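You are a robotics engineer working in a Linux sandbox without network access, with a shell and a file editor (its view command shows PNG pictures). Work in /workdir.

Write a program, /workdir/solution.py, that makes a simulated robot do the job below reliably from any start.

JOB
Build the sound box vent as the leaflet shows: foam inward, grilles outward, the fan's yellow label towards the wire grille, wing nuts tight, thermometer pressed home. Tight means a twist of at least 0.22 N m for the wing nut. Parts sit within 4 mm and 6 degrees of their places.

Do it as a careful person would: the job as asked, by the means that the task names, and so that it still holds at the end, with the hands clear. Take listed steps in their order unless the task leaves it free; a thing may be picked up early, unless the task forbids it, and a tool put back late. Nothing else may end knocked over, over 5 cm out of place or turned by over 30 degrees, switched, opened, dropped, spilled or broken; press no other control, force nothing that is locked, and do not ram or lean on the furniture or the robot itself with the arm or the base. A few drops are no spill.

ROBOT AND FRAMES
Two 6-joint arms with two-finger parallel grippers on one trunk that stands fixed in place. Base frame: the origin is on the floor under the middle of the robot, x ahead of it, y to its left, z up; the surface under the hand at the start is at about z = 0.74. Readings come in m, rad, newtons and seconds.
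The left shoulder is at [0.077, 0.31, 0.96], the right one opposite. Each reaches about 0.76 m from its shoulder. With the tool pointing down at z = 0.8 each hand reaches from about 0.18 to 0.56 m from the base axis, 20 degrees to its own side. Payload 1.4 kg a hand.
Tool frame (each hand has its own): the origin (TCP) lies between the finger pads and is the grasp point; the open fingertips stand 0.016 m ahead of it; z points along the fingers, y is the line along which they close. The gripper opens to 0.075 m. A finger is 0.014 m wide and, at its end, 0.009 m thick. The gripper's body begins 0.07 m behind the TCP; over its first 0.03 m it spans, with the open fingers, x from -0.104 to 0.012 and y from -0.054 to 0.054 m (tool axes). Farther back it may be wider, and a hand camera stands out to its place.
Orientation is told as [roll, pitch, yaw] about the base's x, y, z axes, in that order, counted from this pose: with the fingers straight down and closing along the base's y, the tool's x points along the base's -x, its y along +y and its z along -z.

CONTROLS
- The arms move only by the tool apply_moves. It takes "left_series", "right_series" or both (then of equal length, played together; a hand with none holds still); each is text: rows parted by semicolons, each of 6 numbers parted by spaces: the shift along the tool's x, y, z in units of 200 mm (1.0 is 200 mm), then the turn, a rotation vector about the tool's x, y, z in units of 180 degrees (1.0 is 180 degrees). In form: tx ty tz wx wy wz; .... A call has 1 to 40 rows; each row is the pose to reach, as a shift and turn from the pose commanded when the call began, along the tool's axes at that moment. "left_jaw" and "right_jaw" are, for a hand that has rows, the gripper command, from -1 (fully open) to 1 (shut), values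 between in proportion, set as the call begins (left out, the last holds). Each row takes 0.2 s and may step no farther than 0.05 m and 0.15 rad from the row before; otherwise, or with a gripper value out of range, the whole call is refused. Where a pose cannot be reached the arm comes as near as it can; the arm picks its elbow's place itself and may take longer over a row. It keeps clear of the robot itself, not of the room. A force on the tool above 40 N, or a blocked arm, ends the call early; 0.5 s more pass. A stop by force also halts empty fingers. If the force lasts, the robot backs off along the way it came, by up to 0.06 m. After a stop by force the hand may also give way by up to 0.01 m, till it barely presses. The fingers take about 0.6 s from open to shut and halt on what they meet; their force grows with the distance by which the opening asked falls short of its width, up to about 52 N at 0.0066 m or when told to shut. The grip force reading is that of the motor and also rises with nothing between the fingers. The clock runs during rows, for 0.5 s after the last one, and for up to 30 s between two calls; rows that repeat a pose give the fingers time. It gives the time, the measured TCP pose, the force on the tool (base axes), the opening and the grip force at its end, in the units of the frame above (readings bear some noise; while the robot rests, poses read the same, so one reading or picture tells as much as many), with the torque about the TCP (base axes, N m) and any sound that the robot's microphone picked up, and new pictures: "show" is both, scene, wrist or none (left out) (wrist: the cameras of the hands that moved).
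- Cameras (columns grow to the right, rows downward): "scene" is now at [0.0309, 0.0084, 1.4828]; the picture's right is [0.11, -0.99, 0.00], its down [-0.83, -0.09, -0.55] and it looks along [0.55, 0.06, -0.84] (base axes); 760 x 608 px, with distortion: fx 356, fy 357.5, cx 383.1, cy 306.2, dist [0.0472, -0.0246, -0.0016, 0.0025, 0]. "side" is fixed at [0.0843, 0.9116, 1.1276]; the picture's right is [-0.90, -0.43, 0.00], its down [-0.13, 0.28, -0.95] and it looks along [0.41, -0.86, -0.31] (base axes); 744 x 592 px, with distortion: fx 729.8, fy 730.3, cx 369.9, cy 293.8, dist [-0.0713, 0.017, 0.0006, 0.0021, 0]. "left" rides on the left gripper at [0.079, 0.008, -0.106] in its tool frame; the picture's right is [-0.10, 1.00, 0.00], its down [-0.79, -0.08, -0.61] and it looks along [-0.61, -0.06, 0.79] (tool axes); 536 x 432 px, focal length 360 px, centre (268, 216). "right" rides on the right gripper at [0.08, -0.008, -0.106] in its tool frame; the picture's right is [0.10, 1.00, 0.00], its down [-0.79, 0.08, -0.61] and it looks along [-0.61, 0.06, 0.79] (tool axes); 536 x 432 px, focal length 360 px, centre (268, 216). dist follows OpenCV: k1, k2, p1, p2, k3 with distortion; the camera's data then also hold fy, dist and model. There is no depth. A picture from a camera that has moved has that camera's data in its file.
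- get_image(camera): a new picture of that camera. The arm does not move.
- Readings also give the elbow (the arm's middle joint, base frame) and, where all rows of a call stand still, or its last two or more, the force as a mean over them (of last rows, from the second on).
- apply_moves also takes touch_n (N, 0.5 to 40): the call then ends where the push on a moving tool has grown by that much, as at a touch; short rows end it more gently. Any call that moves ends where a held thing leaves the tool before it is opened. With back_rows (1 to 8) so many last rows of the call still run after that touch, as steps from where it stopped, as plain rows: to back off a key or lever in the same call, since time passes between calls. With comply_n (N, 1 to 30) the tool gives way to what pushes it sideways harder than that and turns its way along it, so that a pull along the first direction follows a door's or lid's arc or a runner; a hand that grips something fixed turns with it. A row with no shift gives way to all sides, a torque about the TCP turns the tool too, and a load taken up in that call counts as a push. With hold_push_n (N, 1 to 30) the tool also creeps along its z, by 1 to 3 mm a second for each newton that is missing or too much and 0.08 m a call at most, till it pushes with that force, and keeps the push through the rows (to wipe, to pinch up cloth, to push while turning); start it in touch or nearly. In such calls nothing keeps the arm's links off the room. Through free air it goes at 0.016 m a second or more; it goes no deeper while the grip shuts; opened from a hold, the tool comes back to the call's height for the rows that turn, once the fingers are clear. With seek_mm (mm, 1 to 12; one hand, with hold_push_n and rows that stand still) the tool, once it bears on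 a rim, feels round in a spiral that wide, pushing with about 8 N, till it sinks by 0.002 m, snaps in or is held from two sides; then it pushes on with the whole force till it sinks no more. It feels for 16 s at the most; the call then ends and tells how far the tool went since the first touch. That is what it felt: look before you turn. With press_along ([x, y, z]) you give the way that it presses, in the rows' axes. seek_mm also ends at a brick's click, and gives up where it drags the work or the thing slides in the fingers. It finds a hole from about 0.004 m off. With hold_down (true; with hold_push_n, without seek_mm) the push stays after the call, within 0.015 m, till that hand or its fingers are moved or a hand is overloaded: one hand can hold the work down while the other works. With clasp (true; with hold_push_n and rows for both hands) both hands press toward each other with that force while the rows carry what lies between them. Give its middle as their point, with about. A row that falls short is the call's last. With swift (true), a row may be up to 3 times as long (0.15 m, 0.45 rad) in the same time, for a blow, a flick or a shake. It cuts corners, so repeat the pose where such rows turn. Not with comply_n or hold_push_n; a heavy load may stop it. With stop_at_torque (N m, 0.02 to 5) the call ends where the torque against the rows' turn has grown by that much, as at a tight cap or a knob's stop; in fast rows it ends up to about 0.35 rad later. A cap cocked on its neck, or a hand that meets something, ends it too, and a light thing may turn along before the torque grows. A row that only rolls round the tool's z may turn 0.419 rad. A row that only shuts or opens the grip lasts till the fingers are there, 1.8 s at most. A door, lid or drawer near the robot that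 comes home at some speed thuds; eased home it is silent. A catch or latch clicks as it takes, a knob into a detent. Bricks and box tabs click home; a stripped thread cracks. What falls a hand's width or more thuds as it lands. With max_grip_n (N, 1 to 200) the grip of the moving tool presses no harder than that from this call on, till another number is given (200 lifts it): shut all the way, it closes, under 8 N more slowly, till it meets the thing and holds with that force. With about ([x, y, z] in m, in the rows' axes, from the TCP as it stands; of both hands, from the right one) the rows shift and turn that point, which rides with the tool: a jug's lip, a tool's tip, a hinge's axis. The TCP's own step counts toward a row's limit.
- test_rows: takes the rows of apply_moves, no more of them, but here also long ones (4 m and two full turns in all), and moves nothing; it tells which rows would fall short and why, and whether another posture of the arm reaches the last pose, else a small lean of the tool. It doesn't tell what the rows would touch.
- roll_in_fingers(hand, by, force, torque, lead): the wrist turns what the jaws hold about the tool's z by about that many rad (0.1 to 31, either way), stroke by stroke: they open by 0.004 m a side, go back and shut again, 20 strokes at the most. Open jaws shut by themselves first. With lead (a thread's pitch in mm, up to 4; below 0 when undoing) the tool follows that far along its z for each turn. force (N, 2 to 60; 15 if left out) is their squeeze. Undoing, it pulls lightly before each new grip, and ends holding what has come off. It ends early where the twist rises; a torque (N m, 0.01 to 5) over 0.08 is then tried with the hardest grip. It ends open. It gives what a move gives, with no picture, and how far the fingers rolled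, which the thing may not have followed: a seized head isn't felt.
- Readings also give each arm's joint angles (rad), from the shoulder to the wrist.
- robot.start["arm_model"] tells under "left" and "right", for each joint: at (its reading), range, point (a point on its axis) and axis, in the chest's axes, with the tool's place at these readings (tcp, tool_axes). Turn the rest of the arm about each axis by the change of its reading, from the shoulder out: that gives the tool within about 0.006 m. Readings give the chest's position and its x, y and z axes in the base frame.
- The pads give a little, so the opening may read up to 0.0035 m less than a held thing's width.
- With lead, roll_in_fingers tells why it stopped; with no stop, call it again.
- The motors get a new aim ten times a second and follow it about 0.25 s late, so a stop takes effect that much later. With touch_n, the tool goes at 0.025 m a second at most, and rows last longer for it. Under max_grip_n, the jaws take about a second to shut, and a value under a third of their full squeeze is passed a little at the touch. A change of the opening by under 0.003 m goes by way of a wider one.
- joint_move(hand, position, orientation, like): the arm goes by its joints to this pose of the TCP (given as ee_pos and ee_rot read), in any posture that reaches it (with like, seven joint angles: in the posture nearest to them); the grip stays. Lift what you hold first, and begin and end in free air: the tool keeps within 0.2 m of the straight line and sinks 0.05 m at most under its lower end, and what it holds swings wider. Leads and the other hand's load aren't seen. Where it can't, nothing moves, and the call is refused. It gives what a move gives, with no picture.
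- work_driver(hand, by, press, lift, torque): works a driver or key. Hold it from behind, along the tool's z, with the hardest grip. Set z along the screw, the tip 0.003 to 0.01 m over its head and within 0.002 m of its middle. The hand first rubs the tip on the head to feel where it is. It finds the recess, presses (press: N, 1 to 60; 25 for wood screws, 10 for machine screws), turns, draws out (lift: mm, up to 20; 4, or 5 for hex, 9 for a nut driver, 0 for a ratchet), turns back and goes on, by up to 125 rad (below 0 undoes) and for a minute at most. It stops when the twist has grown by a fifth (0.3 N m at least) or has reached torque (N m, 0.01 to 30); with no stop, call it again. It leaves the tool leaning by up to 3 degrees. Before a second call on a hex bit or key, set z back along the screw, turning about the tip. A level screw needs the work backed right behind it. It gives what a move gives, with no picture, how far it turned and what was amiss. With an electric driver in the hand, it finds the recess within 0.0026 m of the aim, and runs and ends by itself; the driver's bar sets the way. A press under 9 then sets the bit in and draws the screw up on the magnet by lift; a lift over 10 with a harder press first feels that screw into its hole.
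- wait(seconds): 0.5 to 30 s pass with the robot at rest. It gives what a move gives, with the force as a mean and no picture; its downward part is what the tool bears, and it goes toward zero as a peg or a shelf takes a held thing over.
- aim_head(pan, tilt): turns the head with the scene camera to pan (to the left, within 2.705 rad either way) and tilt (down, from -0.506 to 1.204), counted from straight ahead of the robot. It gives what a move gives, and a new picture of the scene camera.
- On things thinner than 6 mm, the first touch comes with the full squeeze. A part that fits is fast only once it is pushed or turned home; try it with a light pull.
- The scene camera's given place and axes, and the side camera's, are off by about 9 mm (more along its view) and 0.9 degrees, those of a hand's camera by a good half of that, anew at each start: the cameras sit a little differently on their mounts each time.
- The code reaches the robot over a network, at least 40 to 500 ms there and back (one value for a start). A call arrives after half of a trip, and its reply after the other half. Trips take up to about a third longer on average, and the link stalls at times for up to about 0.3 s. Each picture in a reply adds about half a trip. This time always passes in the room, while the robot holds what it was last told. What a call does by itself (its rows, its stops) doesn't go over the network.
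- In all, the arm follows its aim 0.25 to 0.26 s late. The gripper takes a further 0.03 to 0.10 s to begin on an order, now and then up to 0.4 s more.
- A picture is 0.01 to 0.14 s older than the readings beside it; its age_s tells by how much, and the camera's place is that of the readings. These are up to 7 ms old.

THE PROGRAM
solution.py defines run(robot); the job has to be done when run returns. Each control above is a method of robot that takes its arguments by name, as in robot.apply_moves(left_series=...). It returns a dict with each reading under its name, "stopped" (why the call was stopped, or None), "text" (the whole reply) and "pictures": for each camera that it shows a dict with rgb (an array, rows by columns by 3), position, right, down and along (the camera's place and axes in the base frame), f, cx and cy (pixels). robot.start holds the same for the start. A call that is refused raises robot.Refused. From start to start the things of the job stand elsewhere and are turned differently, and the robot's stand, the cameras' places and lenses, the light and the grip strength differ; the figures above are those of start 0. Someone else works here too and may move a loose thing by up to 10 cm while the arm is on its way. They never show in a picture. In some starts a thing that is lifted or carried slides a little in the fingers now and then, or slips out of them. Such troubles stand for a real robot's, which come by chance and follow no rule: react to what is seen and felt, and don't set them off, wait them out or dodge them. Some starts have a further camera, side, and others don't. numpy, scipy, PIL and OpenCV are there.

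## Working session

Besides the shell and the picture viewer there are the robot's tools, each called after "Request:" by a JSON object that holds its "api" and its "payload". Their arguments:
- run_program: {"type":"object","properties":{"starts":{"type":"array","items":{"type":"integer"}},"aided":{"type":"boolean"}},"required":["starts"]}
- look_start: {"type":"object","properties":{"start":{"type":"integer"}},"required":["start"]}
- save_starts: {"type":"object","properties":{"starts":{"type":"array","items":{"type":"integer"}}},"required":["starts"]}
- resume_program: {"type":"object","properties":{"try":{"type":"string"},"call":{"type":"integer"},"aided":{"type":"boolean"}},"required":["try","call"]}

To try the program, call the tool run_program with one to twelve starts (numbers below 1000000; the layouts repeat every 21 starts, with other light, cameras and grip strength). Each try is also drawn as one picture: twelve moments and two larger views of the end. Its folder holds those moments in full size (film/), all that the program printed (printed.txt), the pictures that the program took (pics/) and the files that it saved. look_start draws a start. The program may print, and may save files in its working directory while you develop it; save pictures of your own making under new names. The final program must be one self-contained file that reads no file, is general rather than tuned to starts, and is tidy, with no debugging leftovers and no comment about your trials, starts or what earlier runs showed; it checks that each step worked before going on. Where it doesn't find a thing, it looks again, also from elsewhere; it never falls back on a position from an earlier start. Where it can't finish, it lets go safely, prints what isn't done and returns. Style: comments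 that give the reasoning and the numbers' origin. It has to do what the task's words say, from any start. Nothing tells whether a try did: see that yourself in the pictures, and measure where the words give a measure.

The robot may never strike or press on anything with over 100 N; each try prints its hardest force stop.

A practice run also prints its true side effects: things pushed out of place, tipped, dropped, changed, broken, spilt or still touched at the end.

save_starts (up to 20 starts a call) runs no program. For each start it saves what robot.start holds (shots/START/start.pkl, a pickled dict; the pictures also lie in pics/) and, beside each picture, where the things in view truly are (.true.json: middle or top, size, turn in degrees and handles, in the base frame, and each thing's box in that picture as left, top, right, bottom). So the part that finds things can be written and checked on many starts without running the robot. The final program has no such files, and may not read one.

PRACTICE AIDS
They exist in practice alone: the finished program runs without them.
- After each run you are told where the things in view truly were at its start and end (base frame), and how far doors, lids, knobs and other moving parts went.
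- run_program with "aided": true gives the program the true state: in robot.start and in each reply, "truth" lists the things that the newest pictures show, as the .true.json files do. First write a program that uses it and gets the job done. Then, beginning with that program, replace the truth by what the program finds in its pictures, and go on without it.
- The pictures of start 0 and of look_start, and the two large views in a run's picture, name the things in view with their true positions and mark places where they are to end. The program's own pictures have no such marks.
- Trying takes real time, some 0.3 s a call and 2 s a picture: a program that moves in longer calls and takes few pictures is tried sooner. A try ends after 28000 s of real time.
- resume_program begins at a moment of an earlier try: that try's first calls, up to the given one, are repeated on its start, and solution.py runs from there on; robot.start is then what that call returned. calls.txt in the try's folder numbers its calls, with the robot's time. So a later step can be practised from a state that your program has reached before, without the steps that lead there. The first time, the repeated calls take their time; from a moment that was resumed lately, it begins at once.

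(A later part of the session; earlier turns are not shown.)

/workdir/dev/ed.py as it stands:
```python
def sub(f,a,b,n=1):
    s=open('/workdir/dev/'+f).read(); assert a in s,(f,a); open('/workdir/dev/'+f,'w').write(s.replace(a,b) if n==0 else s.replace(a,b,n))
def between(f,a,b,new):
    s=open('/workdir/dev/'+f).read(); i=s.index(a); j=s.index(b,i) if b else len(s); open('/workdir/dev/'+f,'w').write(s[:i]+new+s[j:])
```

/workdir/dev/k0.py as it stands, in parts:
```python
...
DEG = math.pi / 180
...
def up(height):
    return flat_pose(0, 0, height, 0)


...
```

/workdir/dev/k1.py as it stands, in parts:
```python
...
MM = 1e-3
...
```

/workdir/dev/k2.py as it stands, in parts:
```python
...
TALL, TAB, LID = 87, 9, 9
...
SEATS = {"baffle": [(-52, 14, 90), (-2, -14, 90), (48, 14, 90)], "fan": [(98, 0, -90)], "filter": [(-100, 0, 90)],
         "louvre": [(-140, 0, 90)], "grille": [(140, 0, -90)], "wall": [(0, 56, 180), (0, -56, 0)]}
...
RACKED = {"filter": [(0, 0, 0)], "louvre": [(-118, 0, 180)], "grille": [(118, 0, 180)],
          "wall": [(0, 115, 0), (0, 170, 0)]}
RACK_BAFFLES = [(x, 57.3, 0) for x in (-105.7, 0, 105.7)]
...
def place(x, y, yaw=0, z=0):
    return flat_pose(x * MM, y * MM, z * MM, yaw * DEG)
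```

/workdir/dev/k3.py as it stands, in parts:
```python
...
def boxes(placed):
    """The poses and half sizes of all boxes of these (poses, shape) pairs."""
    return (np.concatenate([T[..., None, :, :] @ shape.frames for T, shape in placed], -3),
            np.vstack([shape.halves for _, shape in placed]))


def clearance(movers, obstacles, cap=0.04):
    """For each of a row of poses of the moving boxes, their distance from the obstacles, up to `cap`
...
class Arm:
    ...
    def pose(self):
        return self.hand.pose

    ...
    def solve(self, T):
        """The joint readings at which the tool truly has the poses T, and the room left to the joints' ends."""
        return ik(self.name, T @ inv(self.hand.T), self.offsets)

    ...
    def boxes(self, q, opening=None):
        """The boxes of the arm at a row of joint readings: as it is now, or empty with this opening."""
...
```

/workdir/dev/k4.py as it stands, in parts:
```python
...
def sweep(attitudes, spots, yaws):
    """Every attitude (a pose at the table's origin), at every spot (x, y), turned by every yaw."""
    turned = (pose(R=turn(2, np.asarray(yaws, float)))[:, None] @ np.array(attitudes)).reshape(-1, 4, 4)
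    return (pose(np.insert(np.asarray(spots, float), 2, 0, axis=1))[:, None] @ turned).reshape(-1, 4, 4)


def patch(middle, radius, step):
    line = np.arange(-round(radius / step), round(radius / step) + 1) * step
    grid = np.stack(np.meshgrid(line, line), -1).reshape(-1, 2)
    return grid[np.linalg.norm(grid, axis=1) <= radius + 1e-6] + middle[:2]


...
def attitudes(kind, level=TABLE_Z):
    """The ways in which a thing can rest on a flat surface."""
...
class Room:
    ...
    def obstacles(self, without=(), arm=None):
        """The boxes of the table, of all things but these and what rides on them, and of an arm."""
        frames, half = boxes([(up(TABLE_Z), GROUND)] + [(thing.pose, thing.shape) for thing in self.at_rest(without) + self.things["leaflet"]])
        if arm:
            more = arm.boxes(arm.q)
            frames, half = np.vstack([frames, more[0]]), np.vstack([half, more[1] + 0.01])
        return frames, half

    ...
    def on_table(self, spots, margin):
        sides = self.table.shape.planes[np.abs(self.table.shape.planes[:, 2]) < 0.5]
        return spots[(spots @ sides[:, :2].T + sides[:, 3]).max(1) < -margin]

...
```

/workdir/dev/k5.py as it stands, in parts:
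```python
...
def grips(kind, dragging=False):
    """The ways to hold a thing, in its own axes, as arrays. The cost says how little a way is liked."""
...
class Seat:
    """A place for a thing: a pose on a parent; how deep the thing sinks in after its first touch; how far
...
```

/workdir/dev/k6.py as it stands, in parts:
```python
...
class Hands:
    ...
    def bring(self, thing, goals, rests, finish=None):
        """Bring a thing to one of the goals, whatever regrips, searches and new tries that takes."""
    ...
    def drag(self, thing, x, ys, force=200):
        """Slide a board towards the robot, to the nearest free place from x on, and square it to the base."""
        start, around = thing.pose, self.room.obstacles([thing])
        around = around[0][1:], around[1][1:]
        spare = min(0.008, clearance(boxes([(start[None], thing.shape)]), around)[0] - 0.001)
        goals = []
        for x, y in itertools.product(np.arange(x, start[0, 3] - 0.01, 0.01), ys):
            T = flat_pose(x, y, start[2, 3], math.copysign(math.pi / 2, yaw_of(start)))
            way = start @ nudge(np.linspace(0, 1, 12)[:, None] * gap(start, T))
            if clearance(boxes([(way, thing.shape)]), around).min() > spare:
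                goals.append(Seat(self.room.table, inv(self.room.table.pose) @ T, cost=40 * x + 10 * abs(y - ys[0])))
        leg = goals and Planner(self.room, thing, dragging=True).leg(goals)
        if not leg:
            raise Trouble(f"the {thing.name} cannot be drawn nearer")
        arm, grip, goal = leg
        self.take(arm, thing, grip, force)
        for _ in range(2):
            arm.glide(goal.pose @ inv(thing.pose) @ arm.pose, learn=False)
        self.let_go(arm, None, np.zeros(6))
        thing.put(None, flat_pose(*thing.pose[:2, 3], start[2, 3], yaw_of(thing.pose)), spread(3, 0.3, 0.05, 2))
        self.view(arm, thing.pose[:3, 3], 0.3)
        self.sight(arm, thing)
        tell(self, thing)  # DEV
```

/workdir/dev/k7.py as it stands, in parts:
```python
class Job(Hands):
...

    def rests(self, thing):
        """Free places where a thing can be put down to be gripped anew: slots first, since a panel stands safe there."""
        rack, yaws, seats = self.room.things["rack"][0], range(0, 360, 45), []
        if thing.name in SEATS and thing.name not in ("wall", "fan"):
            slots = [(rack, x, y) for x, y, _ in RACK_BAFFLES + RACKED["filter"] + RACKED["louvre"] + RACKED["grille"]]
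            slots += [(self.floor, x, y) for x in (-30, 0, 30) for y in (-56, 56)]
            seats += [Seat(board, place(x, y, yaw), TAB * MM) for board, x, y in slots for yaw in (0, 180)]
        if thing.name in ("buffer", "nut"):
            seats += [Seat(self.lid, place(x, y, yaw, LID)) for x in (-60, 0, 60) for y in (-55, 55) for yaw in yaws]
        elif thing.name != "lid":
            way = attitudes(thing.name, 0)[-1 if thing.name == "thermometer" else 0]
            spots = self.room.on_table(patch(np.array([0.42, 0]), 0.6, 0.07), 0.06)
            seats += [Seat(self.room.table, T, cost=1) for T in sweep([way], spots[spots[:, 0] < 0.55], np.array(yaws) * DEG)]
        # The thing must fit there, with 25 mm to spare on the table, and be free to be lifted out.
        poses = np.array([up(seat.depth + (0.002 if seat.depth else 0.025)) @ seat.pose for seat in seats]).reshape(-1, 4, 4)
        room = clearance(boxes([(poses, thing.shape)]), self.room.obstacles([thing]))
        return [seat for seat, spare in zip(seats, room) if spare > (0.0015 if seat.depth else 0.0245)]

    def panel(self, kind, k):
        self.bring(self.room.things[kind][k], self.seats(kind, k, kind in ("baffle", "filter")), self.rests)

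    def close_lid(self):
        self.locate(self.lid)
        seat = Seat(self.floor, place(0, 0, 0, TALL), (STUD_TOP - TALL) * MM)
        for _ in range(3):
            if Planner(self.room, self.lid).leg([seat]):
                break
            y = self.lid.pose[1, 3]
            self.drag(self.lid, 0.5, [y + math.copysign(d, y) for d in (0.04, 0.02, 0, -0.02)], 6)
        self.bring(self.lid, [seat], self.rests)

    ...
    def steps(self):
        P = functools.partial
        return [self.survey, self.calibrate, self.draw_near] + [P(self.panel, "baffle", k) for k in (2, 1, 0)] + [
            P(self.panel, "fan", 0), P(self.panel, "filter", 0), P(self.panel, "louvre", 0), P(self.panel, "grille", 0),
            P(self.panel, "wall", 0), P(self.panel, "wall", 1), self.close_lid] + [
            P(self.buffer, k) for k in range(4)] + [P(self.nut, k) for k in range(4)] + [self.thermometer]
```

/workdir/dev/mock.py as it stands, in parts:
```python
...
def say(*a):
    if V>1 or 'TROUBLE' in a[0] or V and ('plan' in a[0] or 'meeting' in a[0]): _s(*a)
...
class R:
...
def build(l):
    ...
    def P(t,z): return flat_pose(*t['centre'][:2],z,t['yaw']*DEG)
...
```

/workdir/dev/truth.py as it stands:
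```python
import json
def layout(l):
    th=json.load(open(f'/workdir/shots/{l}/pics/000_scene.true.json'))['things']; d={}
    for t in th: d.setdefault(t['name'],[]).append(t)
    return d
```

```bash
cd /workdir; export OMP_NUM_THREADS=1 OPENBLAS_NUM_THREADS=1; python - <<'E'
exec(open('/workdir/dev/ed.py').read())
between('k7.py','    def rests(self','    def close_lid','''    def rests(self, thing):
        """Free places where a thing can be put down to be gripped anew: slots first, since a panel stands safe there."""
        room, kind, yaws = self.room, thing.name, np.arange(0, 360, 30)
        rack, slots = room.things["rack"][0], []
        if kind == "wall":
            slots = [(self.floor, x, y) for x, y, _ in SEATS["wall"]]
        elif kind in SEATS and kind != "fan":
            slots = [(rack, x, y) for x, y, _ in RACK_BAFFLES + RACKED["filter"] + RACKED["louvre"] + RACKED["grille"]]
            slots += [(self.floor, x, y) for x in (-30, 0, 30) for y in (-56, 56)]
        seats = [Seat(board, place(x, y, yaw), TAB * MM) for board, x, y in slots for yaw in (0, 180)]
        if kind in ("buffer", "nut"):
            seats += [Seat(self.lid, place(x, y, yaw, LID)) for x in (-70, 0, 70) for y in (-55, 55) for yaw in yaws[::12 if kind == "buffer" else 1]]
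        elif kind != "lid":
            way = attitudes(kind, 0)[-1 if kind == "thermometer" else 0]
            spots = room.on_table(patch(np.array([0.42, 0]), 0.6, 0.07), 0.06)
            for board, at in ((room.table, spots[spots[:, 0] < 0.55]), (rack, [(x, 0.086) for x in (-0.08, 0, 0.08)])):
                seats += [Seat(board, T, cost=1.5) for T in sweep([way], at, yaws * DEG)]
        # The thing must fit there, with 25 mm to spare where it stands free.
        poses = np.array([up(seat.depth + (0.002 if seat.depth else 0.025)) @ seat.pose for seat in seats]).reshape(-1, 4, 4)
        spares = clearance(boxes([(poses, thing.shape)]), room.obstacles([thing]))
        return [seat for seat, spare in zip(seats, spares) if spare > (0.0015 if seat.depth else 0.024)]

    def panel(self, kind, k):
        self.bring(self.room.things[kind][k], self.seats(kind, k, kind in ("baffle", "filter")), self.rests)

    def wall(self, k):
        near = min(self.seats("wall", 0) + self.seats("wall", 1), key=lambda seat: seat.pose[0, 3] * (1 - 2 * k))
        self.bring(self.room.things["wall"][k], [near], self.rests)

''')
sub('k7.py','P(self.panel, "wall", 0), P(self.panel, "wall", 1)','P(self.wall, 0), P(self.wall, 1)')
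sub('k6.py','''        leg = goals and Planner''','''        say("  plan drag", start[:2, 3] * 1e3, spare, len(goals), [goal.pose[:2, 3] * 1e3 for goal in goals[:2]])
        leg = goals and Planner''')
E
cat > tmp/d5.py <<'E'
import sys; sys.argv=['',1]; __name__='x'
exec(open('/workdir/dev/mock.py').read())
job=build(7); th=[t for t in job.room.things['baffle'] if t.pose[0,3]>.75][0]; W=grips('baffle'); arm=job.arms['left']
q,room=arm.solve(th.pose@W.pose); k=np.argsort(-room)[:4]
for i in k: print(W.pose[i,:3,3],W.pose[i,:3,2],q[i]/DEG,room[i])
E
python tmp/d5.py;  timeout 500 python dev/mock.py 1 7 2>&1 | cut -c1-320 | grep 'wall\|lid\|drag'
```

```text
[0.02 0.   0.07] [-0.9  -0.   -0.44] [  1.15  86.62  17.7   15.36 -27.71 -14.84] -0.012529226416535366
[0.   0.   0.07] [-0.9  -0.   -0.44] [  0.19  88.62  13.76  17.05 -26.87 -14.31] -0.17180106371317702
[0.02 0.   0.07] [-0.83 -0.   -0.56] [  0.34  85.84  13.76  28.41 -24.76 -18.12] -0.2099340556072877
[-0.02  0.    0.07] [-0.9  -0.   -0.44] [ -0.71  88.69  13.76  16.76 -26.08 -13.81] -0.3118125998457375
  plan drag [495.0 -28.0] 0.008 24 ([370.0 -28.0] [370.0 -38.0])
  plan wall ((left [-60.0 2.2 75.0] [0.1 0.0 -1.0] 1)) 2.98 2
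  plan wall ((left [0.0 2.2 75.0] [0.3 0.0 -1.0] 28) (left [0.0 2.2 75.0] [-0.4 -0.0 -0.9] 1)) 6.85 6
  plan wall ((left [0.0 2.2 75.0] [-0.4 -0.0 -0.9] 1)) 2.85 2
  plan drag [698.0 -47.0] 0.008 40 ([550.0 -47.0] [560.0 -67.0])
  plan lid ((right [-3.0 -7.8 30.3] [0.0 0.6 -0.8] 1)) 31.72 19
  plan drag [550.0 -47.0] 0.008 0 ()
7 floR bafL bafL fanR filL louL louR griL walL walL walL lidR bufR bufR bufR bufR bufL nutR nutR nutR nutR nutL theR [(3, 'no way for the baffle'), (12, 'the lid cannot be drawn nearer')] calls 321 rows 3645 cpu 23
```

```bash
cd /workdir; wc -l dev/*.py; cat mk.sh; cat dev/k0.py
```

```text
    64 dev/base.py
    14 dev/crop.py
    14 dev/e1.py
    23 dev/e2.py
    20 dev/e3.py
    33 dev/e4.py
    27 dev/e5.py
    12 dev/e6.py
    23 dev/e7.py
    30 dev/e8.py
     4 dev/ed.py
   138 dev/k0.py
   448 dev/k1.py
    66 dev/k2.py
   262 dev/k3.py
   154 dev/k4.py
   202 dev/k5.py
   337 dev/k6.py
    88 dev/k7.py
    71 dev/lib.py
    68 dev/mock.py
    16 dev/mont.py
    11 dev/see.py
     5 dev/truth.py
    50 dev/xbot.py
    65 dev/xlog.py
  2245 total
#!/bin/bash
# mk.sh LAST [try call]
cd /workdir; cat dev/k[0-9].py dev/xlog.py > solution.py
echo "LAST = ${1:-99}" >> solution.py
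if [ -n "$2" ]; then echo "RESUME = ('$2', $3)" >> solution.py; else echo "RESUME = None" >> solution.py; fi
python -c "import ast;ast.parse(open('solution.py').read())"
import collections
import functools
import itertools
import math

import cv2
import numpy as np
from scipy.spatial import ConvexHull
from scipy.spatial.transform import Rotation

DEG = math.pi / 180
DOWN = np.diag([-1.0, 1.0, -1.0])
SIDE = {"left": 1.0, "right": -1.0}


def unit(v):
    v = np.asarray(v, float)
    return v / np.maximum(np.linalg.norm(v, axis=-1, keepdims=True), 1e-12)


def turn(axis, angle):
    """Rotation matrices about a coordinate axis (0, 1, 2), for any array of angles."""
    angle = np.asarray(angle, float)
    i, j = (axis + 1) % 3, (axis + 2) % 3
    R = np.zeros(angle.shape + (3, 3))
    R[..., axis, axis] = 1
    R[..., i, i] = R[..., j, j] = np.cos(angle)
    R[..., j, i] = np.sin(angle)
    R[..., i, j] = -R[..., j, i]
    return R


def rotvec(R):
    return Rotation.from_matrix(R).as_rotvec()


def pose(p=(0, 0, 0), R=None):
    p = np.asarray(p, float)
    R = np.eye(3) if R is None else np.asarray(R, float)
    T = np.zeros(np.broadcast_shapes(p.shape[:-1], R.shape[:-2]) + (4, 4))
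    T[..., :3, :3], T[..., :3, 3], T[..., 3, 3] = R, p, 1
    return T


def flat_pose(x, y, z, yaw):
    return pose(np.stack(np.broadcast_arrays(x, y, z), -1), turn(2, yaw))


def up(height):
    return flat_pose(0, 0, height, 0)


def inv(T):
    Rt = np.swapaxes(T[..., :3, :3], -1, -2)
    return pose(-(Rt @ T[..., :3, 3:])[..., 0], Rt)


def carry(T, P):
    """Points P (n, 3) moved by the pose or poses T."""
    return np.asarray(P, float) @ np.swapaxes(T[..., :3, :3], -1, -2) + (T[..., None, :3, 3] if np.ndim(P) > 1 else T[..., :3, 3])


def nudge(d):
    """The pose for a shift d[:3] and a rotation vector d[3:]."""
    d = np.asarray(d, float)
    return pose(d[..., :3], Rotation.from_rotvec(d[..., 3:]).as_matrix())


def gap(A, B):
    """Shift and rotation vector that lead from A to B, in A's axes."""
    D = inv(A) @ B
    return np.concatenate([D[..., :3, 3], rotvec(D[..., :3, :3])], -1)


def yaw_of(T):
    return math.atan2(T[1, 0], T[0, 0])


def wrap(a, period=2 * math.pi):
    return (a + period / 2) % period - period / 2


def tool_pose(p, pitch=0.0, yaw=0.0, roll=0.0):
    return pose(p, turn(2, yaw) @ turn(1, pitch) @ turn(0, roll) @ DOWN)


# Links and joint ranges as robot.start["arm_model"] gives them. The joint vector used here is
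# (azimuth, shoulder, elbow, wrist pitch, wrist roll, tool spin), with the same signs for both arms.
UPPER, FORE, FORE_BEND = 0.264, math.hypot(0.245, 0.06), math.atan2(0.06, 0.245)
WRIST, TCP_OFFSET = 0.074, np.array([0.044, 0.0, 0.1663])
JOINT_AXES = [2, 1, 1, 1, 0, 2]
Q_LOW = np.array([-2.5, -1.535, FORE_BEND + 0.05, -1.535, -1.535, -2.059])
Q_HIGH = np.array([2.5, 2.059, 3.054, 1.535, 1.535, 2.059])


def arm_root(hand):
    return np.array([0.06, 0.3 * SIDE[hand], 0.96])


def arm_links(hand, q):
    """Each link's pose on the one before it, and the tool's on the last, for joint vectors q."""
    q = np.asarray(q, float)
    return [pose(arm_root(hand), turn(2, q[..., 0])),
            pose([0.02, 0, 0], turn(1, q[..., 1])),
            pose([0, 0, UPPER], turn(1, q[..., 2] - math.pi / 2 - FORE_BEND)),
            pose([FORE, 0, 0], turn(1, q[..., 3] - math.pi / 2 + FORE_BEND)),
            pose([0, 0, -WRIST], turn(0, q[..., 4])),
            pose([0, 0, 0], turn(2, q[..., 5])),
            pose(DOWN @ TCP_OFFSET, DOWN)]


def chain(hand, q):
    return list(itertools.accumulate(arm_links(hand, q), np.matmul))


def fk(hand, q):
    return chain(hand, q)[-1]


def ik(hand, T, offsets=0.0):
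    """Joint vectors (elbow up, less the offsets) for tool poses T, and the least room to a joint's end (rad)."""
    R = T[..., :3, :3]
    w = T[..., :3, 3] - R @ TCP_OFFSET - arm_root(hand)
    az = np.arctan2(w[..., 1], w[..., 0])
    M = turn(2, -az) @ R @ DOWN
    tilt = np.arctan2(M[..., 0, 2], M[..., 2, 2])
    roll = -np.arcsin(np.clip(M[..., 1, 2], -1, 1))
    spin = np.arctan2(M[..., 1, 0], M[..., 1, 1])
    r = np.hypot(w[..., 0], w[..., 1]) - 0.02 + WRIST * np.sin(tilt)
    h = w[..., 2] + WRIST * np.cos(tilt)
    c = (r * r + h * h - UPPER ** 2 - FORE ** 2) / (2 * UPPER * FORE)
    fold = np.arccos(np.clip(c, -1, 1))
    q2 = np.arctan2(r, h) - np.arctan2(FORE * np.sin(fold), UPPER + FORE * np.cos(fold))
    q3 = fold + FORE_BEND
    q = np.stack([az, q2, q3, tilt - q2 - q3 + math.pi, roll, spin], -1) - offsets
    room = np.minimum(q - Q_LOW, Q_HIGH - q)
    room[..., 2] = np.minimum(0.4 * (q[..., 2] - FORE_BEND - 0.1) - np.maximum(c - 1, 0), Q_HIGH[2] - q3)
    return q, room.min(-1)
```

```bash
cd /workdir; cat dev/k1.py
```

```text
# ---------------------------------------------------------------------------------------------
# Shapes: every thing is a few convex solids, each of one material.

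GREEN, WOOD, SLOT, DARK, BLUE, METAL, YELLOW, HOLE, PAPER, CHROME, OTHER = range(11)
MM = 1e-3


def box(material, x, y, z):
    """A solid between the given limits (mm); a single number is a size about zero."""
    x, y, z = (v if isinstance(v, tuple) else (-v / 2, v / 2) for v in (x, y, z))
    return material, np.array([[a, b, c] for a in x for b in y for c in z], float)


def rod(material, diameter, span, at=(0, 0), axis=2, sides=16):
    """A cylinder along a coordinate axis, as a prism of the same mean width (mm)."""
    a = (np.arange(sides) + 0.5) * 2 * math.pi / sides
    r = diameter / 2 * (math.pi / sides) / math.sin(math.pi / sides)
    ring = np.stack([at[0] + r * np.cos(a), at[1] + r * np.sin(a)], 1)
    return material, np.vstack([np.insert(ring, axis, s, 1) for s in span])


class Shape:
    def __init__(self, *solids):
        planes, edges, faces, self.first = [], [], [], []
        self.solids = solids
        for material, corners in solids:
            hull = ConvexHull(corners * MM)
            eq = hull.equations
            self.first.append(sum(map(len, planes)))
            planes.append(eq[np.unique(eq.round(5), axis=0, return_index=True)[1]])
            for i, triangle in enumerate(hull.simplices):
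                faces.append([*hull.points[triangle], eq[i, :3], [material] * 3])
                for k, j in enumerate(hull.neighbors[i]):
                    if j > i and eq[i, :3] @ eq[j, :3] < 0.9999:
                        edges.append([*hull.points[np.delete(triangle, k)], eq[i, :3], eq[j, :3]])
        self.material = np.repeat([m for m, _ in solids], [len(p) for p in planes])
        self.planes, self.edges = np.vstack(planes), np.array(edges)
        self.corners = np.vstack([c for _, c in solids]) * MM
        self.centre = (self.corners.min(0) + self.corners.max(0)) / 2
        self.radius = np.linalg.norm(self.corners - self.centre, axis=1).max()
        self.faces = np.array(faces)
        # For keeping clear, each solid but the mere markings counts as the box around it.
        limits = np.array([(c.min(0), c.max(0)) for _, c in solids if np.ptp(c, axis=0).min() > 1.6]) * MM
        self.frames, self.halves = pose(limits.mean(1)), (limits[:, 1] - limits[:, 0]) / 2

    def spots(self):
        """Points strewn over the outside: place, normal, material, and the area each stands for."""
        f, n = self.faces, np.arange(520) + 0.5
        area = np.linalg.norm(np.cross(f[:, 1] - f[:, 0], f[:, 2] - f[:, 0]), axis=1) / 2
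        # Small faces get more than their share, since they tell most about a pose.
        share = area ** 0.7 / (area ** 0.7).sum()
        pick = np.searchsorted(np.cumsum(share), n / len(n))
        f, area = f[pick], (area / share / len(n))[pick]
        u, v = np.sqrt(n * 0.7548777 % 1)[:, None], (n * 0.5698403 % 1)[:, None]
        points = f[:, 0] + u * (f[:, 1] - f[:, 0] + v * (f[:, 2] - f[:, 1]))
        out = self.distance(points + 1e-5 * f[:, 3]) > 0
        return points[out], f[out, 3], f[out, 4, 0].astype(int), area[out]

    def moved(self, T):
        return [(material, carry(T, corners * MM) / MM) for material, corners in self.solids]

    def cast(self, origin, rays):
        """How far along each ray the shape is met (inf if not), and on which of its planes."""
        with np.errstate(divide="ignore", invalid="ignore"):
            slope = rays @ self.planes[:, :3].T
            t = -(self.planes[:, :3] @ origin + self.planes[:, 3]) / slope
        entry = np.where(slope < 0, t, -np.inf)
        enter = np.maximum.reduceat(entry, self.first, axis=1)
        leave = np.minimum.reduceat(np.where(slope >= 0, t, np.inf), self.first, axis=1)
        far = np.where((enter < leave) & (enter > 0), enter, np.inf).min(1)
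        return far, (entry == far[:, None]).argmax(1)

    def distance(self, points):
        """Distance of points from the shape: below zero inside, and never overstated."""
        return np.maximum.reduceat(points @ self.planes[:, :3].T + self.planes[:, 3], self.first, axis=-1).min(-1)


# ---------------------------------------------------------------------------------------------
# What is believed about the room: a tree of poses with one covariance (a Kalman filter).

def spread(xy, z, tilt, yaw):
    """Standard deviations of a pose, from millimetres and degrees."""
    return np.array([xy * MM, xy * MM, z * MM, tilt * DEG, tilt * DEG, yaw * DEG])


class Node:
    """A pose: the parent's, times a known part (read), times an estimated part (T)."""

    def __init__(self, world, name, parent=None, T=None, sigma=None, shape=None):
        self.world, self.name, self.shape, self.read = world, name, shape, np.eye(4)
        self.slots = np.arange(6) + len(world.cov)
        world.cov = np.pad(world.cov, (0, 6))
        world.nodes.append(self)
        self.put(parent, np.eye(4) if T is None else T, np.zeros(6) if sigma is None else sigma)

    def put(self, parent, T, sigma, level=False):
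        self.parent, self.T = parent, np.array(T)
        self.world.cov[self.slots, :] = self.world.cov[:, self.slots] = 0
        self.loosen(sigma, level)

    def loosen(self, sigma, level=False):
        """Add doubt, along the node's own axes or (level) along the base's."""
        R = np.kron(np.eye(2), self.pose[:3, :3].T if level else np.eye(3)) * sigma
        self.world.cov[np.ix_(self.slots, self.slots)] += R @ R.T

    def fade(self, keep, sigma):
        """Forget part of an error that comes and goes, such as play in the gears."""
        self.T = nudge(keep * gap(np.eye(4), self.T))
        self.world.cov[self.slots, :] *= keep
        self.world.cov[:, self.slots] *= keep
        self.loosen(sigma * math.sqrt(1 - keep ** 2))

    def hang(self, parent, sigma):
        """Make the node ride with another parent, where it stands now."""
        self.put(parent, inv(parent.pose) @ self.pose if parent else self.pose, sigma)

    @property
    def pose(self):
        return (self.parent.pose if self.parent else np.eye(4)) @ self.read @ self.T

    @property
    def line(self):
        return [self] + (self.parent.line if self.parent else [])


def soft(x):
    return 0.5 + 0.5 * np.tanh(x / 2)


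class Picture:
    """A picture, its camera's node and, for each pixel, how well it suits each material."""

    def __init__(self, data, camera):
        self.camera, self.rgb = camera, cv2.GaussianBlur(data["rgb"].astype(np.float32), (0, 0), 0.6)
        self.f = np.array([data["f"], data.get("fy", data["f"])])
        self.c = np.array([data["cx"], data["cy"]]) - 0.5
        self.dist = np.array(data.get("dist", np.zeros(5)))
        self.size = np.array(self.rgb.shape[1::-1])
        # Ratios of the colour channels tell the materials apart at any brightness; the limits lie
        # midway between the materials' mean ratios, which colour casts shift by about 0.06.
        logs = np.log(self.rgb + 8)
        bright, red, blue = logs.mean(2), logs[..., 0] - logs[..., 1], logs[..., 2] - logs[..., 1]
        suits = np.ones(red.shape + (OTHER + 1,), np.float32)
        suits[..., GREEN] = soft((-red - 0.12) / 0.025) * soft((0.02 - blue) / 0.03)
        suits[..., BLUE] = soft((-red - 0.12) / 0.03) * soft((blue - 0.15) / 0.03)
        suits[..., YELLOW] = soft((-blue - 0.75) / 0.07)
        glare = soft((self.rgb[..., 0] - 248) / 2)
        suits[..., WOOD] = soft((red - blue - 0.19 + 0.1 * glare) / 0.028) * soft((red + 0.03) / 0.025) * (1 - suits[..., YELLOW])
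        grey = np.clip(1 - suits[..., [GREEN, BLUE, YELLOW, WOOD]].sum(2), 0, 1)
        suits[..., SLOT] = np.maximum(suits[..., WOOD], grey)
        suits[..., DARK] = np.maximum(grey * soft((math.log(88) - bright) / 0.09), soft((math.log(42) - bright) / 0.09))
        suits[..., METAL] = grey * soft((bright - math.log(72)) / 0.12)
        suits[..., PAPER] = grey * soft((bright - math.log(150)) / 0.08)
        suits[..., CHROME] = np.maximum(grey, 0.35)
        self.suits = suits

    def pixels(self, points):
        """Pixels of points given in the camera's axes."""
        p = points[..., :2] / np.maximum(points[..., 2:], 1e-3)
        if self.dist.any():
            k1, k2, p1, p2, k3 = self.dist
            x, y = p[..., 0], p[..., 1]
            r2 = np.minimum(x * x + y * y, 2.5)
            k = 1 + r2 * (k1 + r2 * (k2 + r2 * k3))
            p = np.stack([x * k + 2 * p1 * x * y + p2 * (r2 + 2 * x * x),
                          y * k + 2 * p2 * x * y + p1 * (r2 + 2 * y * y)], -1)
        return p * self.f + self.c

    def project(self, points):
        return self.pixels(carry(inv(self.camera.pose), points))

    def rays(self, pixels):
        """Directions (base frame) through pixels, scaled to a depth of one."""
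        p = np.concatenate([(pixels - self.c) / self.f, np.ones(pixels.shape[:-1] + (1,))], -1)
        for _ in range(4 * self.dist.any()):
            p[..., :2] += (pixels - self.pixels(p)) / self.f
        return p @ self.camera.pose[:3, :3].T

    def inside(self, pixels, margin=3):
        return ((pixels > margin) & (pixels < self.size - 1 - margin)).all(-1)

    def suit(self, pixels, material):
        i = np.clip(np.rint(pixels), 0, self.size - 1).astype(int)
        return self.suits[i[..., 1], i[..., 0], material]


class World:
    def __init__(self):
        self.nodes, self.cov = [], np.zeros((0, 0))
        self.random = np.random.default_rng(0)

    def save(self):
        return self.cov.copy(), [(node.parent, node.T) for node in self.nodes]

    def restore(self, saved):
        self.cov = saved[0].copy()
        for node, (parent, T) in zip(self.nodes, saved[1]):
            node.parent, node.T = parent, T

    def cast(self, origin, rays, without=()):
        """For rays from one point: the depth, node number, material and normal of what they meet."""
        depth, who = np.full(len(rays), np.inf), np.full(len(rays), -1)
        material, normal = np.full(len(rays), OTHER), np.zeros((len(rays), 3))
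        ways = unit(rays)
        for number, node in enumerate(self.nodes):
            if node.shape is None or node in without:
                continue
            T, shape = node.pose, node.shape
            middle = carry(T, shape.centre) - origin
            reach = middle @ middle - shape.radius ** 2
            near = np.flatnonzero(ways @ middle > (math.sqrt(reach) if reach > 0 else -np.inf))
            if len(near):
                far, plane = shape.cast(carry(inv(T), origin), rays[near] @ T[:3, :3])
                hit = far < depth[near]
                near, plane = near[hit], plane[hit]
                depth[near], who[near], material[near] = far[hit], number, shape.material[plane]
                normal[near] = shape.planes[plane, :3] @ T[:3, :3].T
        return depth, who, material, normal

    def outline(self, picture, things, spacing):
        """Points on those edges of the things that the picture should show, and what lies either side."""
        C = picture.camera.pose
        ends, owner = [], []
        for thing in things:
            T, e = thing.pose, thing.shape.edges
            front = np.einsum("ij,ikj->ik", carry(inv(T), C[:3, 3]) - e[:, 0], e[:, 2:]) > 0
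            crease = (e[:, 2] * e[:, 3]).sum(1) < 0.6
            e = e[(front[:, 0] != front[:, 1]) | (front.all(1) & crease)]
            ends.append(np.stack([carry(T, e[:, 0]), carry(T, e[:, 1])], 1))
            owner += [self.nodes.index(thing)] * len(e)
        ends, owner = np.vstack(ends), np.array(owner)
        span = np.linalg.norm(np.diff(picture.project(ends), axis=1)[:, 0], axis=1)
        count = np.clip(np.ceil(span / spacing), 1, 40).astype(int)
        edge = np.repeat(np.arange(len(ends)), count)
        share = (np.arange(len(edge)) - np.repeat(np.cumsum(count) - count, count) + 0.5) / count[edge]
        way = ends[edge, 1] - ends[edge, 0]
        X = ends[edge, 0] + share[:, None] * way
        pixel, depth = picture.project(X), (X - C[:3, 3]) @ C[:3, 2]
        along = unit(picture.project(X + 1e-3 * way) - pixel)
        across = along[:, ::-1] * [1, -1]
        keep = picture.inside(pixel) & (depth > 0.03)
        s = dict(X=X, pixel=pixel, depth=depth, along=along, across=across, edge=edge, owner=owner[edge],
                 length=np.minimum(span / count, spacing)[edge])
        s = {k: v[keep] for k, v in s.items()}
        sides = s["pixel"] + np.array([-0.8, 0.8])[:, None, None] * s["across"]
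        rays = picture.rays(sides)
        far, who, material, normal = (v.reshape((2, -1) + v.shape[1:]) for v in self.cast(C[:3, 3], rays.reshape(-1, 3)))
        step = far - s["depth"]
        seen = (step > -0.004 - 0.01 * s["depth"]).all(0) & (who == s["owner"]).any(0)
        apart = (material[0] != material[1]) | ((normal[0] * normal[1]).sum(1) < 0.6) | (step.max(0) > 0.02)
        # An edge within one material, or before something unknown, often does not show.
        plain = np.where(material[0] == material[1], 0.25, np.where((material >= CHROME).any(0), 0.6, 1.0))
        s.update(material=material.T, up=normal[..., 2].T, plain=plain)
        return {k: v[seen & apart] for k, v in s.items()}

    def slopes(self, picture, s):
        """How many pixels each outline point moves across its edge for each unknown of the filter."""
        C = picture.camera.pose
        push = np.stack([((picture.project(s["X"] + 1e-5 * e) - s["pixel"]) * s["across"]).sum(1) for e in np.eye(3)], 1) * 1e5
        J = np.zeros((len(push), len(self.cov)))
        rides = {}
        for number in np.unique(s["owner"]):
            for node in self.nodes[number].line:
                rides[node] = rides.get(node, 0) + 1.0 * (s["owner"] == number)
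        for node in picture.camera.line:
            rides[node] = rides.get(node, 0) - np.ones(len(push))
        for node, sign in rides.items():
            T = node.pose
            J[:, node.slots] = sign[:, None] * np.hstack([push @ T[:3, :3], np.cross(s["X"] - T[:3, 3], push) @ T[:3, :3]])
        return J

    def shift(self, change):
        for node in self.nodes:
            if change[node.slots].any():
                node.T = node.T @ nudge(change[node.slots])


# Rough brightness of each material's upper faces; upright faces are about two thirds as bright.
SHADE = np.array([110, 180, 90, 50, 90, 0, 170, 55, 230, 0, 0])


def edge_peaks(picture, s, reach, most=6):
    """The likeliest places (pixels across the edge) and their strengths for each outline point."""
    offsets = np.arange(-2 * reach - 4, 2 * reach + 5) / 2
    line = s["pixel"][:, None] + offsets[:, None] * s["across"][:, None]
    tap = (s["along"] * s["length"][:, None] / 3)[:, None]
    profile = sum(cv2.remap(picture.rgb, (line + k * tap).astype(np.float32), None, cv2.INTER_CUBIC,
                            borderMode=cv2.BORDER_REPLICATE) for k in (-1, 0, 1)) / 3
    rise = (profile[:, 6:-2] - profile[:, 2:-6])
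    steep = np.sqrt((rise ** 2).mean(2))
    light = (profile[:, 6:-2] + profile[:, 2:-6]).mean(2) / 2 + 30
    suits = [picture.suit(part, s["material"][:, k, None]) for k, part in enumerate((line[:, :-8], line[:, 8:]))]
    contrast = np.maximum(steep, 0.6 * np.sqrt(((profile[:, 8:] - profile[:, :-8]) ** 2).mean(2))) / light
    strength = (1 - np.exp(-(contrast / 0.1) ** 2)) * (0.12 + 0.88 * suits[0]) * (0.12 + 0.88 * suits[1])
    shade = SHADE[s["material"]] * (0.67 + 0.33 * np.clip(s["up"], 0, 1))
    brighter = np.where(shade.min(1) > 0, np.log((shade[:, 1] + 1) / (shade[:, 0] + 1)), 0)
    wrong_way = rise.mean(2) * brighter[:, None] < 0
    strength *= np.where(wrong_way, np.exp(-(brighter[:, None] / 0.4) ** 2), 1) * picture.inside(line[:, 4:-4], 1)
    a, b, c = steep[:, :-2], steep[:, 1:-1], steep[:, 2:]
    strength = np.where((b >= a) & (b > c), strength[:, 1:-1], 0)
    place = offsets[5:-5] + 0.25 * (a - c) / np.minimum(a - 2 * b + c, -1e-6)
    best = np.argsort(-strength, axis=1)[:, :most]
    strength = np.take_along_axis(strength, best, 1)
    return np.where(strength > 0, np.take_along_axis(place, best, 1), 0), strength


def settle(A, places, strength, weight, z, widths):
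    """Climb from the guesses z (whitened unknowns) to the nearest good matches; return them with scores."""
    for width in widths:
        w = strength * np.exp(-0.5 * ((places - (z @ A.T)[..., None]) / width) ** 2)
        total = w.sum(-1)
        trust = total / (total + 0.12) * weight / max(width, 1.0) ** 2
        target = (w * places).sum(-1) / (total + 1e-9)
        H = (A.T * trust[:, None]) @ A + np.eye(A.shape[1])
        z = np.linalg.solve(H, ((trust * target) @ A)[..., None])[..., 0]
    w = (strength * np.exp(-0.5 * ((places - (z @ A.T)[..., None]) / widths[-1]) ** 2)).max(-1)
    return z, w, trust


def fit(world, picture, things, least=0.0, spacing=7, tries=48):
    """Match the things' edges to the picture and update the belief. Returns the share of the outline
    that was found; if that is under `least`, the belief stays as it was."""
    before = [node.T for node in world.nodes]
    values, vectors = np.linalg.eigh(world.cov)
    L = vectors[:, values > 1e-14] * np.sqrt(values[values > 1e-14])
    state, share = np.zeros(L.shape[1]), 0.0
    for stage in range(3):
        s = world.outline(picture, things, spacing)
        if s["length"].sum() < 30:
            share = 0.0
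            break
        # Only the few directions that this picture depends on are searched.
        U, gains, V = np.linalg.svd(world.slopes(picture, s) @ L, full_matrices=False)
        V = V[gains > 0.05 * math.sqrt(len(U)) / 4]
        A = U[:, :len(V)] * gains[:len(V)]
        z0 = V @ state
        sigma = np.sqrt((A ** 2).sum(1).mean())
        reach = int(np.clip(2.5 * sigma + 4, 6, 45 if stage == 0 else 10 if stage == 1 else 6))
        places, strength = edge_peaks(picture, s, reach)
        places = places + (A @ z0)[:, None]
        # Points of one edge share their errors (0.5 px of blur, 0.25 mm of shape), so long edges count less.
        run = np.bincount(s["edge"], s["length"])[s["edge"]]
        noise = 0.5 ** 2 + (0.25 * MM * picture.f[0] / s["depth"]) ** 2
        worth = s["plain"] * s["length"] / np.sqrt(12 * np.maximum(run, 12))
        if stage == 0:
            z = world.random.normal(size=(tries, len(V))) * np.linspace(0, 1.4, tries)[:, None]
            wide = np.geomspace(np.clip(sigma / 2, 1.5, 9), 1.2, 12)
        else:
            z, wide = z0[None], np.geomspace(2.5 if stage == 1 else 1.3, 1.0, 6)
        z, found, trust = settle(A, places, strength, worth / noise, z, wide)
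        best = np.argmax(np.log(found + 0.12) @ worth - 0.5 * (z ** 2).sum(1))
        change = V.T @ z[best] - state
        world.shift(L @ change)
        state += change
        share = np.average(found[best], weights=s["plain"] * s["length"]) * (state @ state < 25 + 2 * len(V))
        world.last = dict(s, found=found[best], off=np.take_along_axis(places - (A @ z[best])[:, None], np.argmax(strength * np.exp(-0.5 * ((places - (A @ z[best])[:, None]) / 1.5) ** 2), 1)[:, None], 1)[:, 0], z=z[best])  # DEV
    if share <= least:
        for node, T in zip(world.nodes, before):
            node.T = T
        return share
    B = L @ V.T
    world.cov -= B @ (np.eye(len(V)) - np.linalg.inv((A.T * trust[best]) @ A + np.eye(len(V)))) @ B.T
    return share


def backdrop(world, picture, thing, poses):
    """Depth, and the log-likelihood of each pixel without the thing, where it may show at these poses."""
    middle = carry(inv(picture.camera.pose), carry(poses, thing.shape.centre))
    reach = thing.shape.radius * picture.f[0] / np.maximum(middle[:, 2:], 0.08) * 1.5
    low = np.clip((picture.pixels(middle) - reach).min(0), 0, picture.size - 4).astype(int)
    high = np.clip((picture.pixels(middle) + reach).max(0), low + 3, picture.size).astype(int)
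    step = int(max(1, math.sqrt(np.prod(high - low) / 15000)))
    grid = np.stack(np.meshgrid(*(np.arange(a, b, step) + (step - 1) / 2 for a, b in zip(low, high))), -1)
    hidden = [node for node in world.nodes if thing in node.line]
    depth, _, material, _ = world.cast(picture.camera.pose[:3, 3], picture.rays(grid.reshape(-1, 2)), hidden)
    depth, material = (np.kron(v.reshape(grid.shape[:2]), np.ones((step, step), int))[:high[1] - low[1], :high[0] - low[0]]
                       for v in (depth, material))
    window = np.s_[low[1]:high[1], low[0]:high[0]]
    maps = np.zeros((2,) + picture.rgb.shape[:2], np.float32)
    suit = np.take_along_axis(picture.suits[window], material[..., None], 2)[..., 0]
    maps[0][window], maps[1][window] = depth, np.log(0.1 + np.where(material == OTHER, 0.45, suit))
    return maps


def likeness(picture, shape, poses, maps, thin=1):
    """For each pose: how much better the picture is explained with the shape there (summed over its
    pixels), how many pixels of it should show, and the share of them that suit their material."""
    points, normals, material, area = (v[::thin] for v in shape.spots)
    points, normals = points.astype(np.float32), normals.astype(np.float32)
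    result = []
    for first in range(0, len(poses), 2000):
        T = (inv(picture.camera.pose) @ poses[first:first + 2000]).astype(np.float32)
        X = carry(T, points)
        facing = -(carry(inv(T), np.zeros(3)) @ -normals.T + (points * normals).sum(1))
        which, spot = np.nonzero((facing > 0) & (X[..., 2] > 0.03))
        X, facing = X[which, spot], facing[which, spot]
        pixel = picture.pixels(X)
        x, y = np.clip(np.rint(pixel), 0, picture.size - 1).astype(int).T
        size = thin * area[spot] * facing * picture.f[0] ** 2 / X[:, 2] ** 3
        size *= picture.inside(pixel, 0) & (X[:, 2] < maps[0, y, x] + 0.006)
        suit = picture.suits[y, x, material[spot]]
        gain = np.where(np.isin(material[spot], (OTHER, HOLE)), 0, np.log(0.1 + suit) - maps[1, y, x])
        result.append([np.bincount(which, v * size, len(T)) for v in (gain, 1, suit)])
    gain, size, suited = np.hstack(result)
    return gain, size, suited / np.maximum(size, 1)


def hunt(world, picture, thing, poses, sigma, keep=3, bonus=0.0, twins=()):
    """Find a thing among many guessed poses: rank them by colour, then match the best by their edges,
    and last the poses that look nearly the same (twins: turns about its middle, in degrees).
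    The belief is updated with the best match, whose merit is returned: about 1 or more if it is there."""
    shape, maps = thing.shape, backdrop(world, picture, thing, poses)
    gain, size, _ = likeness(picture, shape, poses, maps, 3 if len(poses) > 3000 else 1)
    fullest = max(size[gain.argmax()], 30)
    bonus = np.broadcast_to(bonus, len(poses))
    rank = gain + bonus * fullest
    marks = carry(poses, shape.centre + 0.6 * shape.radius * np.eye(3))
    start, results = world.save(), []

    def match(T, extra):
        thing.put(None, T, sigma, level=True)
        share = fit(world, picture, [thing], tries=16)
        colour, seen, _ = likeness(picture, shape, thing.pose[None], maps)
        merit = (colour[0] + 4 * (share - 0.25) * seen[0]) / (seen[0] + 0.3 * fullest)
        results.append((merit + extra, extra, thing.pose, world.save(), (share, colour[0], seen[0])))
        world.restore(start)

    for _ in range(keep):
        k = rank.argmax()
        if np.isfinite(rank[k]):
            rank[np.linalg.norm(marks - marks[k], axis=2).max(1) < 0.25 * shape.radius + 0.006] = -np.inf
            T = poses[k]
            for scale in (1.2, 0.6):
                d = world.random.normal(size=(120, 3)) * sigma[[0, 1, 5]] * np.linspace(0, scale, 120)[:, None]
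                near = pose(T[:3, 3] + d * [1, 1, 0], turn(2, d[:, 2]) @ T[:3, :3])
                T = near[likeness(picture, shape, near, maps)[0].argmax()]
            match(T, bonus[k])
    _, extra, T = max(results, key=lambda r: r[0])[:3]
    for angle in twins:
        middle = pose(carry(T, shape.centre))
        match(middle @ pose(R=turn(2, angle * DEG)) @ inv(middle) @ T, extra)
    best = max(results, key=lambda r: r[0])
    world.restore(best[3])
    world.note = best[4], [round(r[0], 2) for r in results]  # DEV
    return best[0] - best[1]
```

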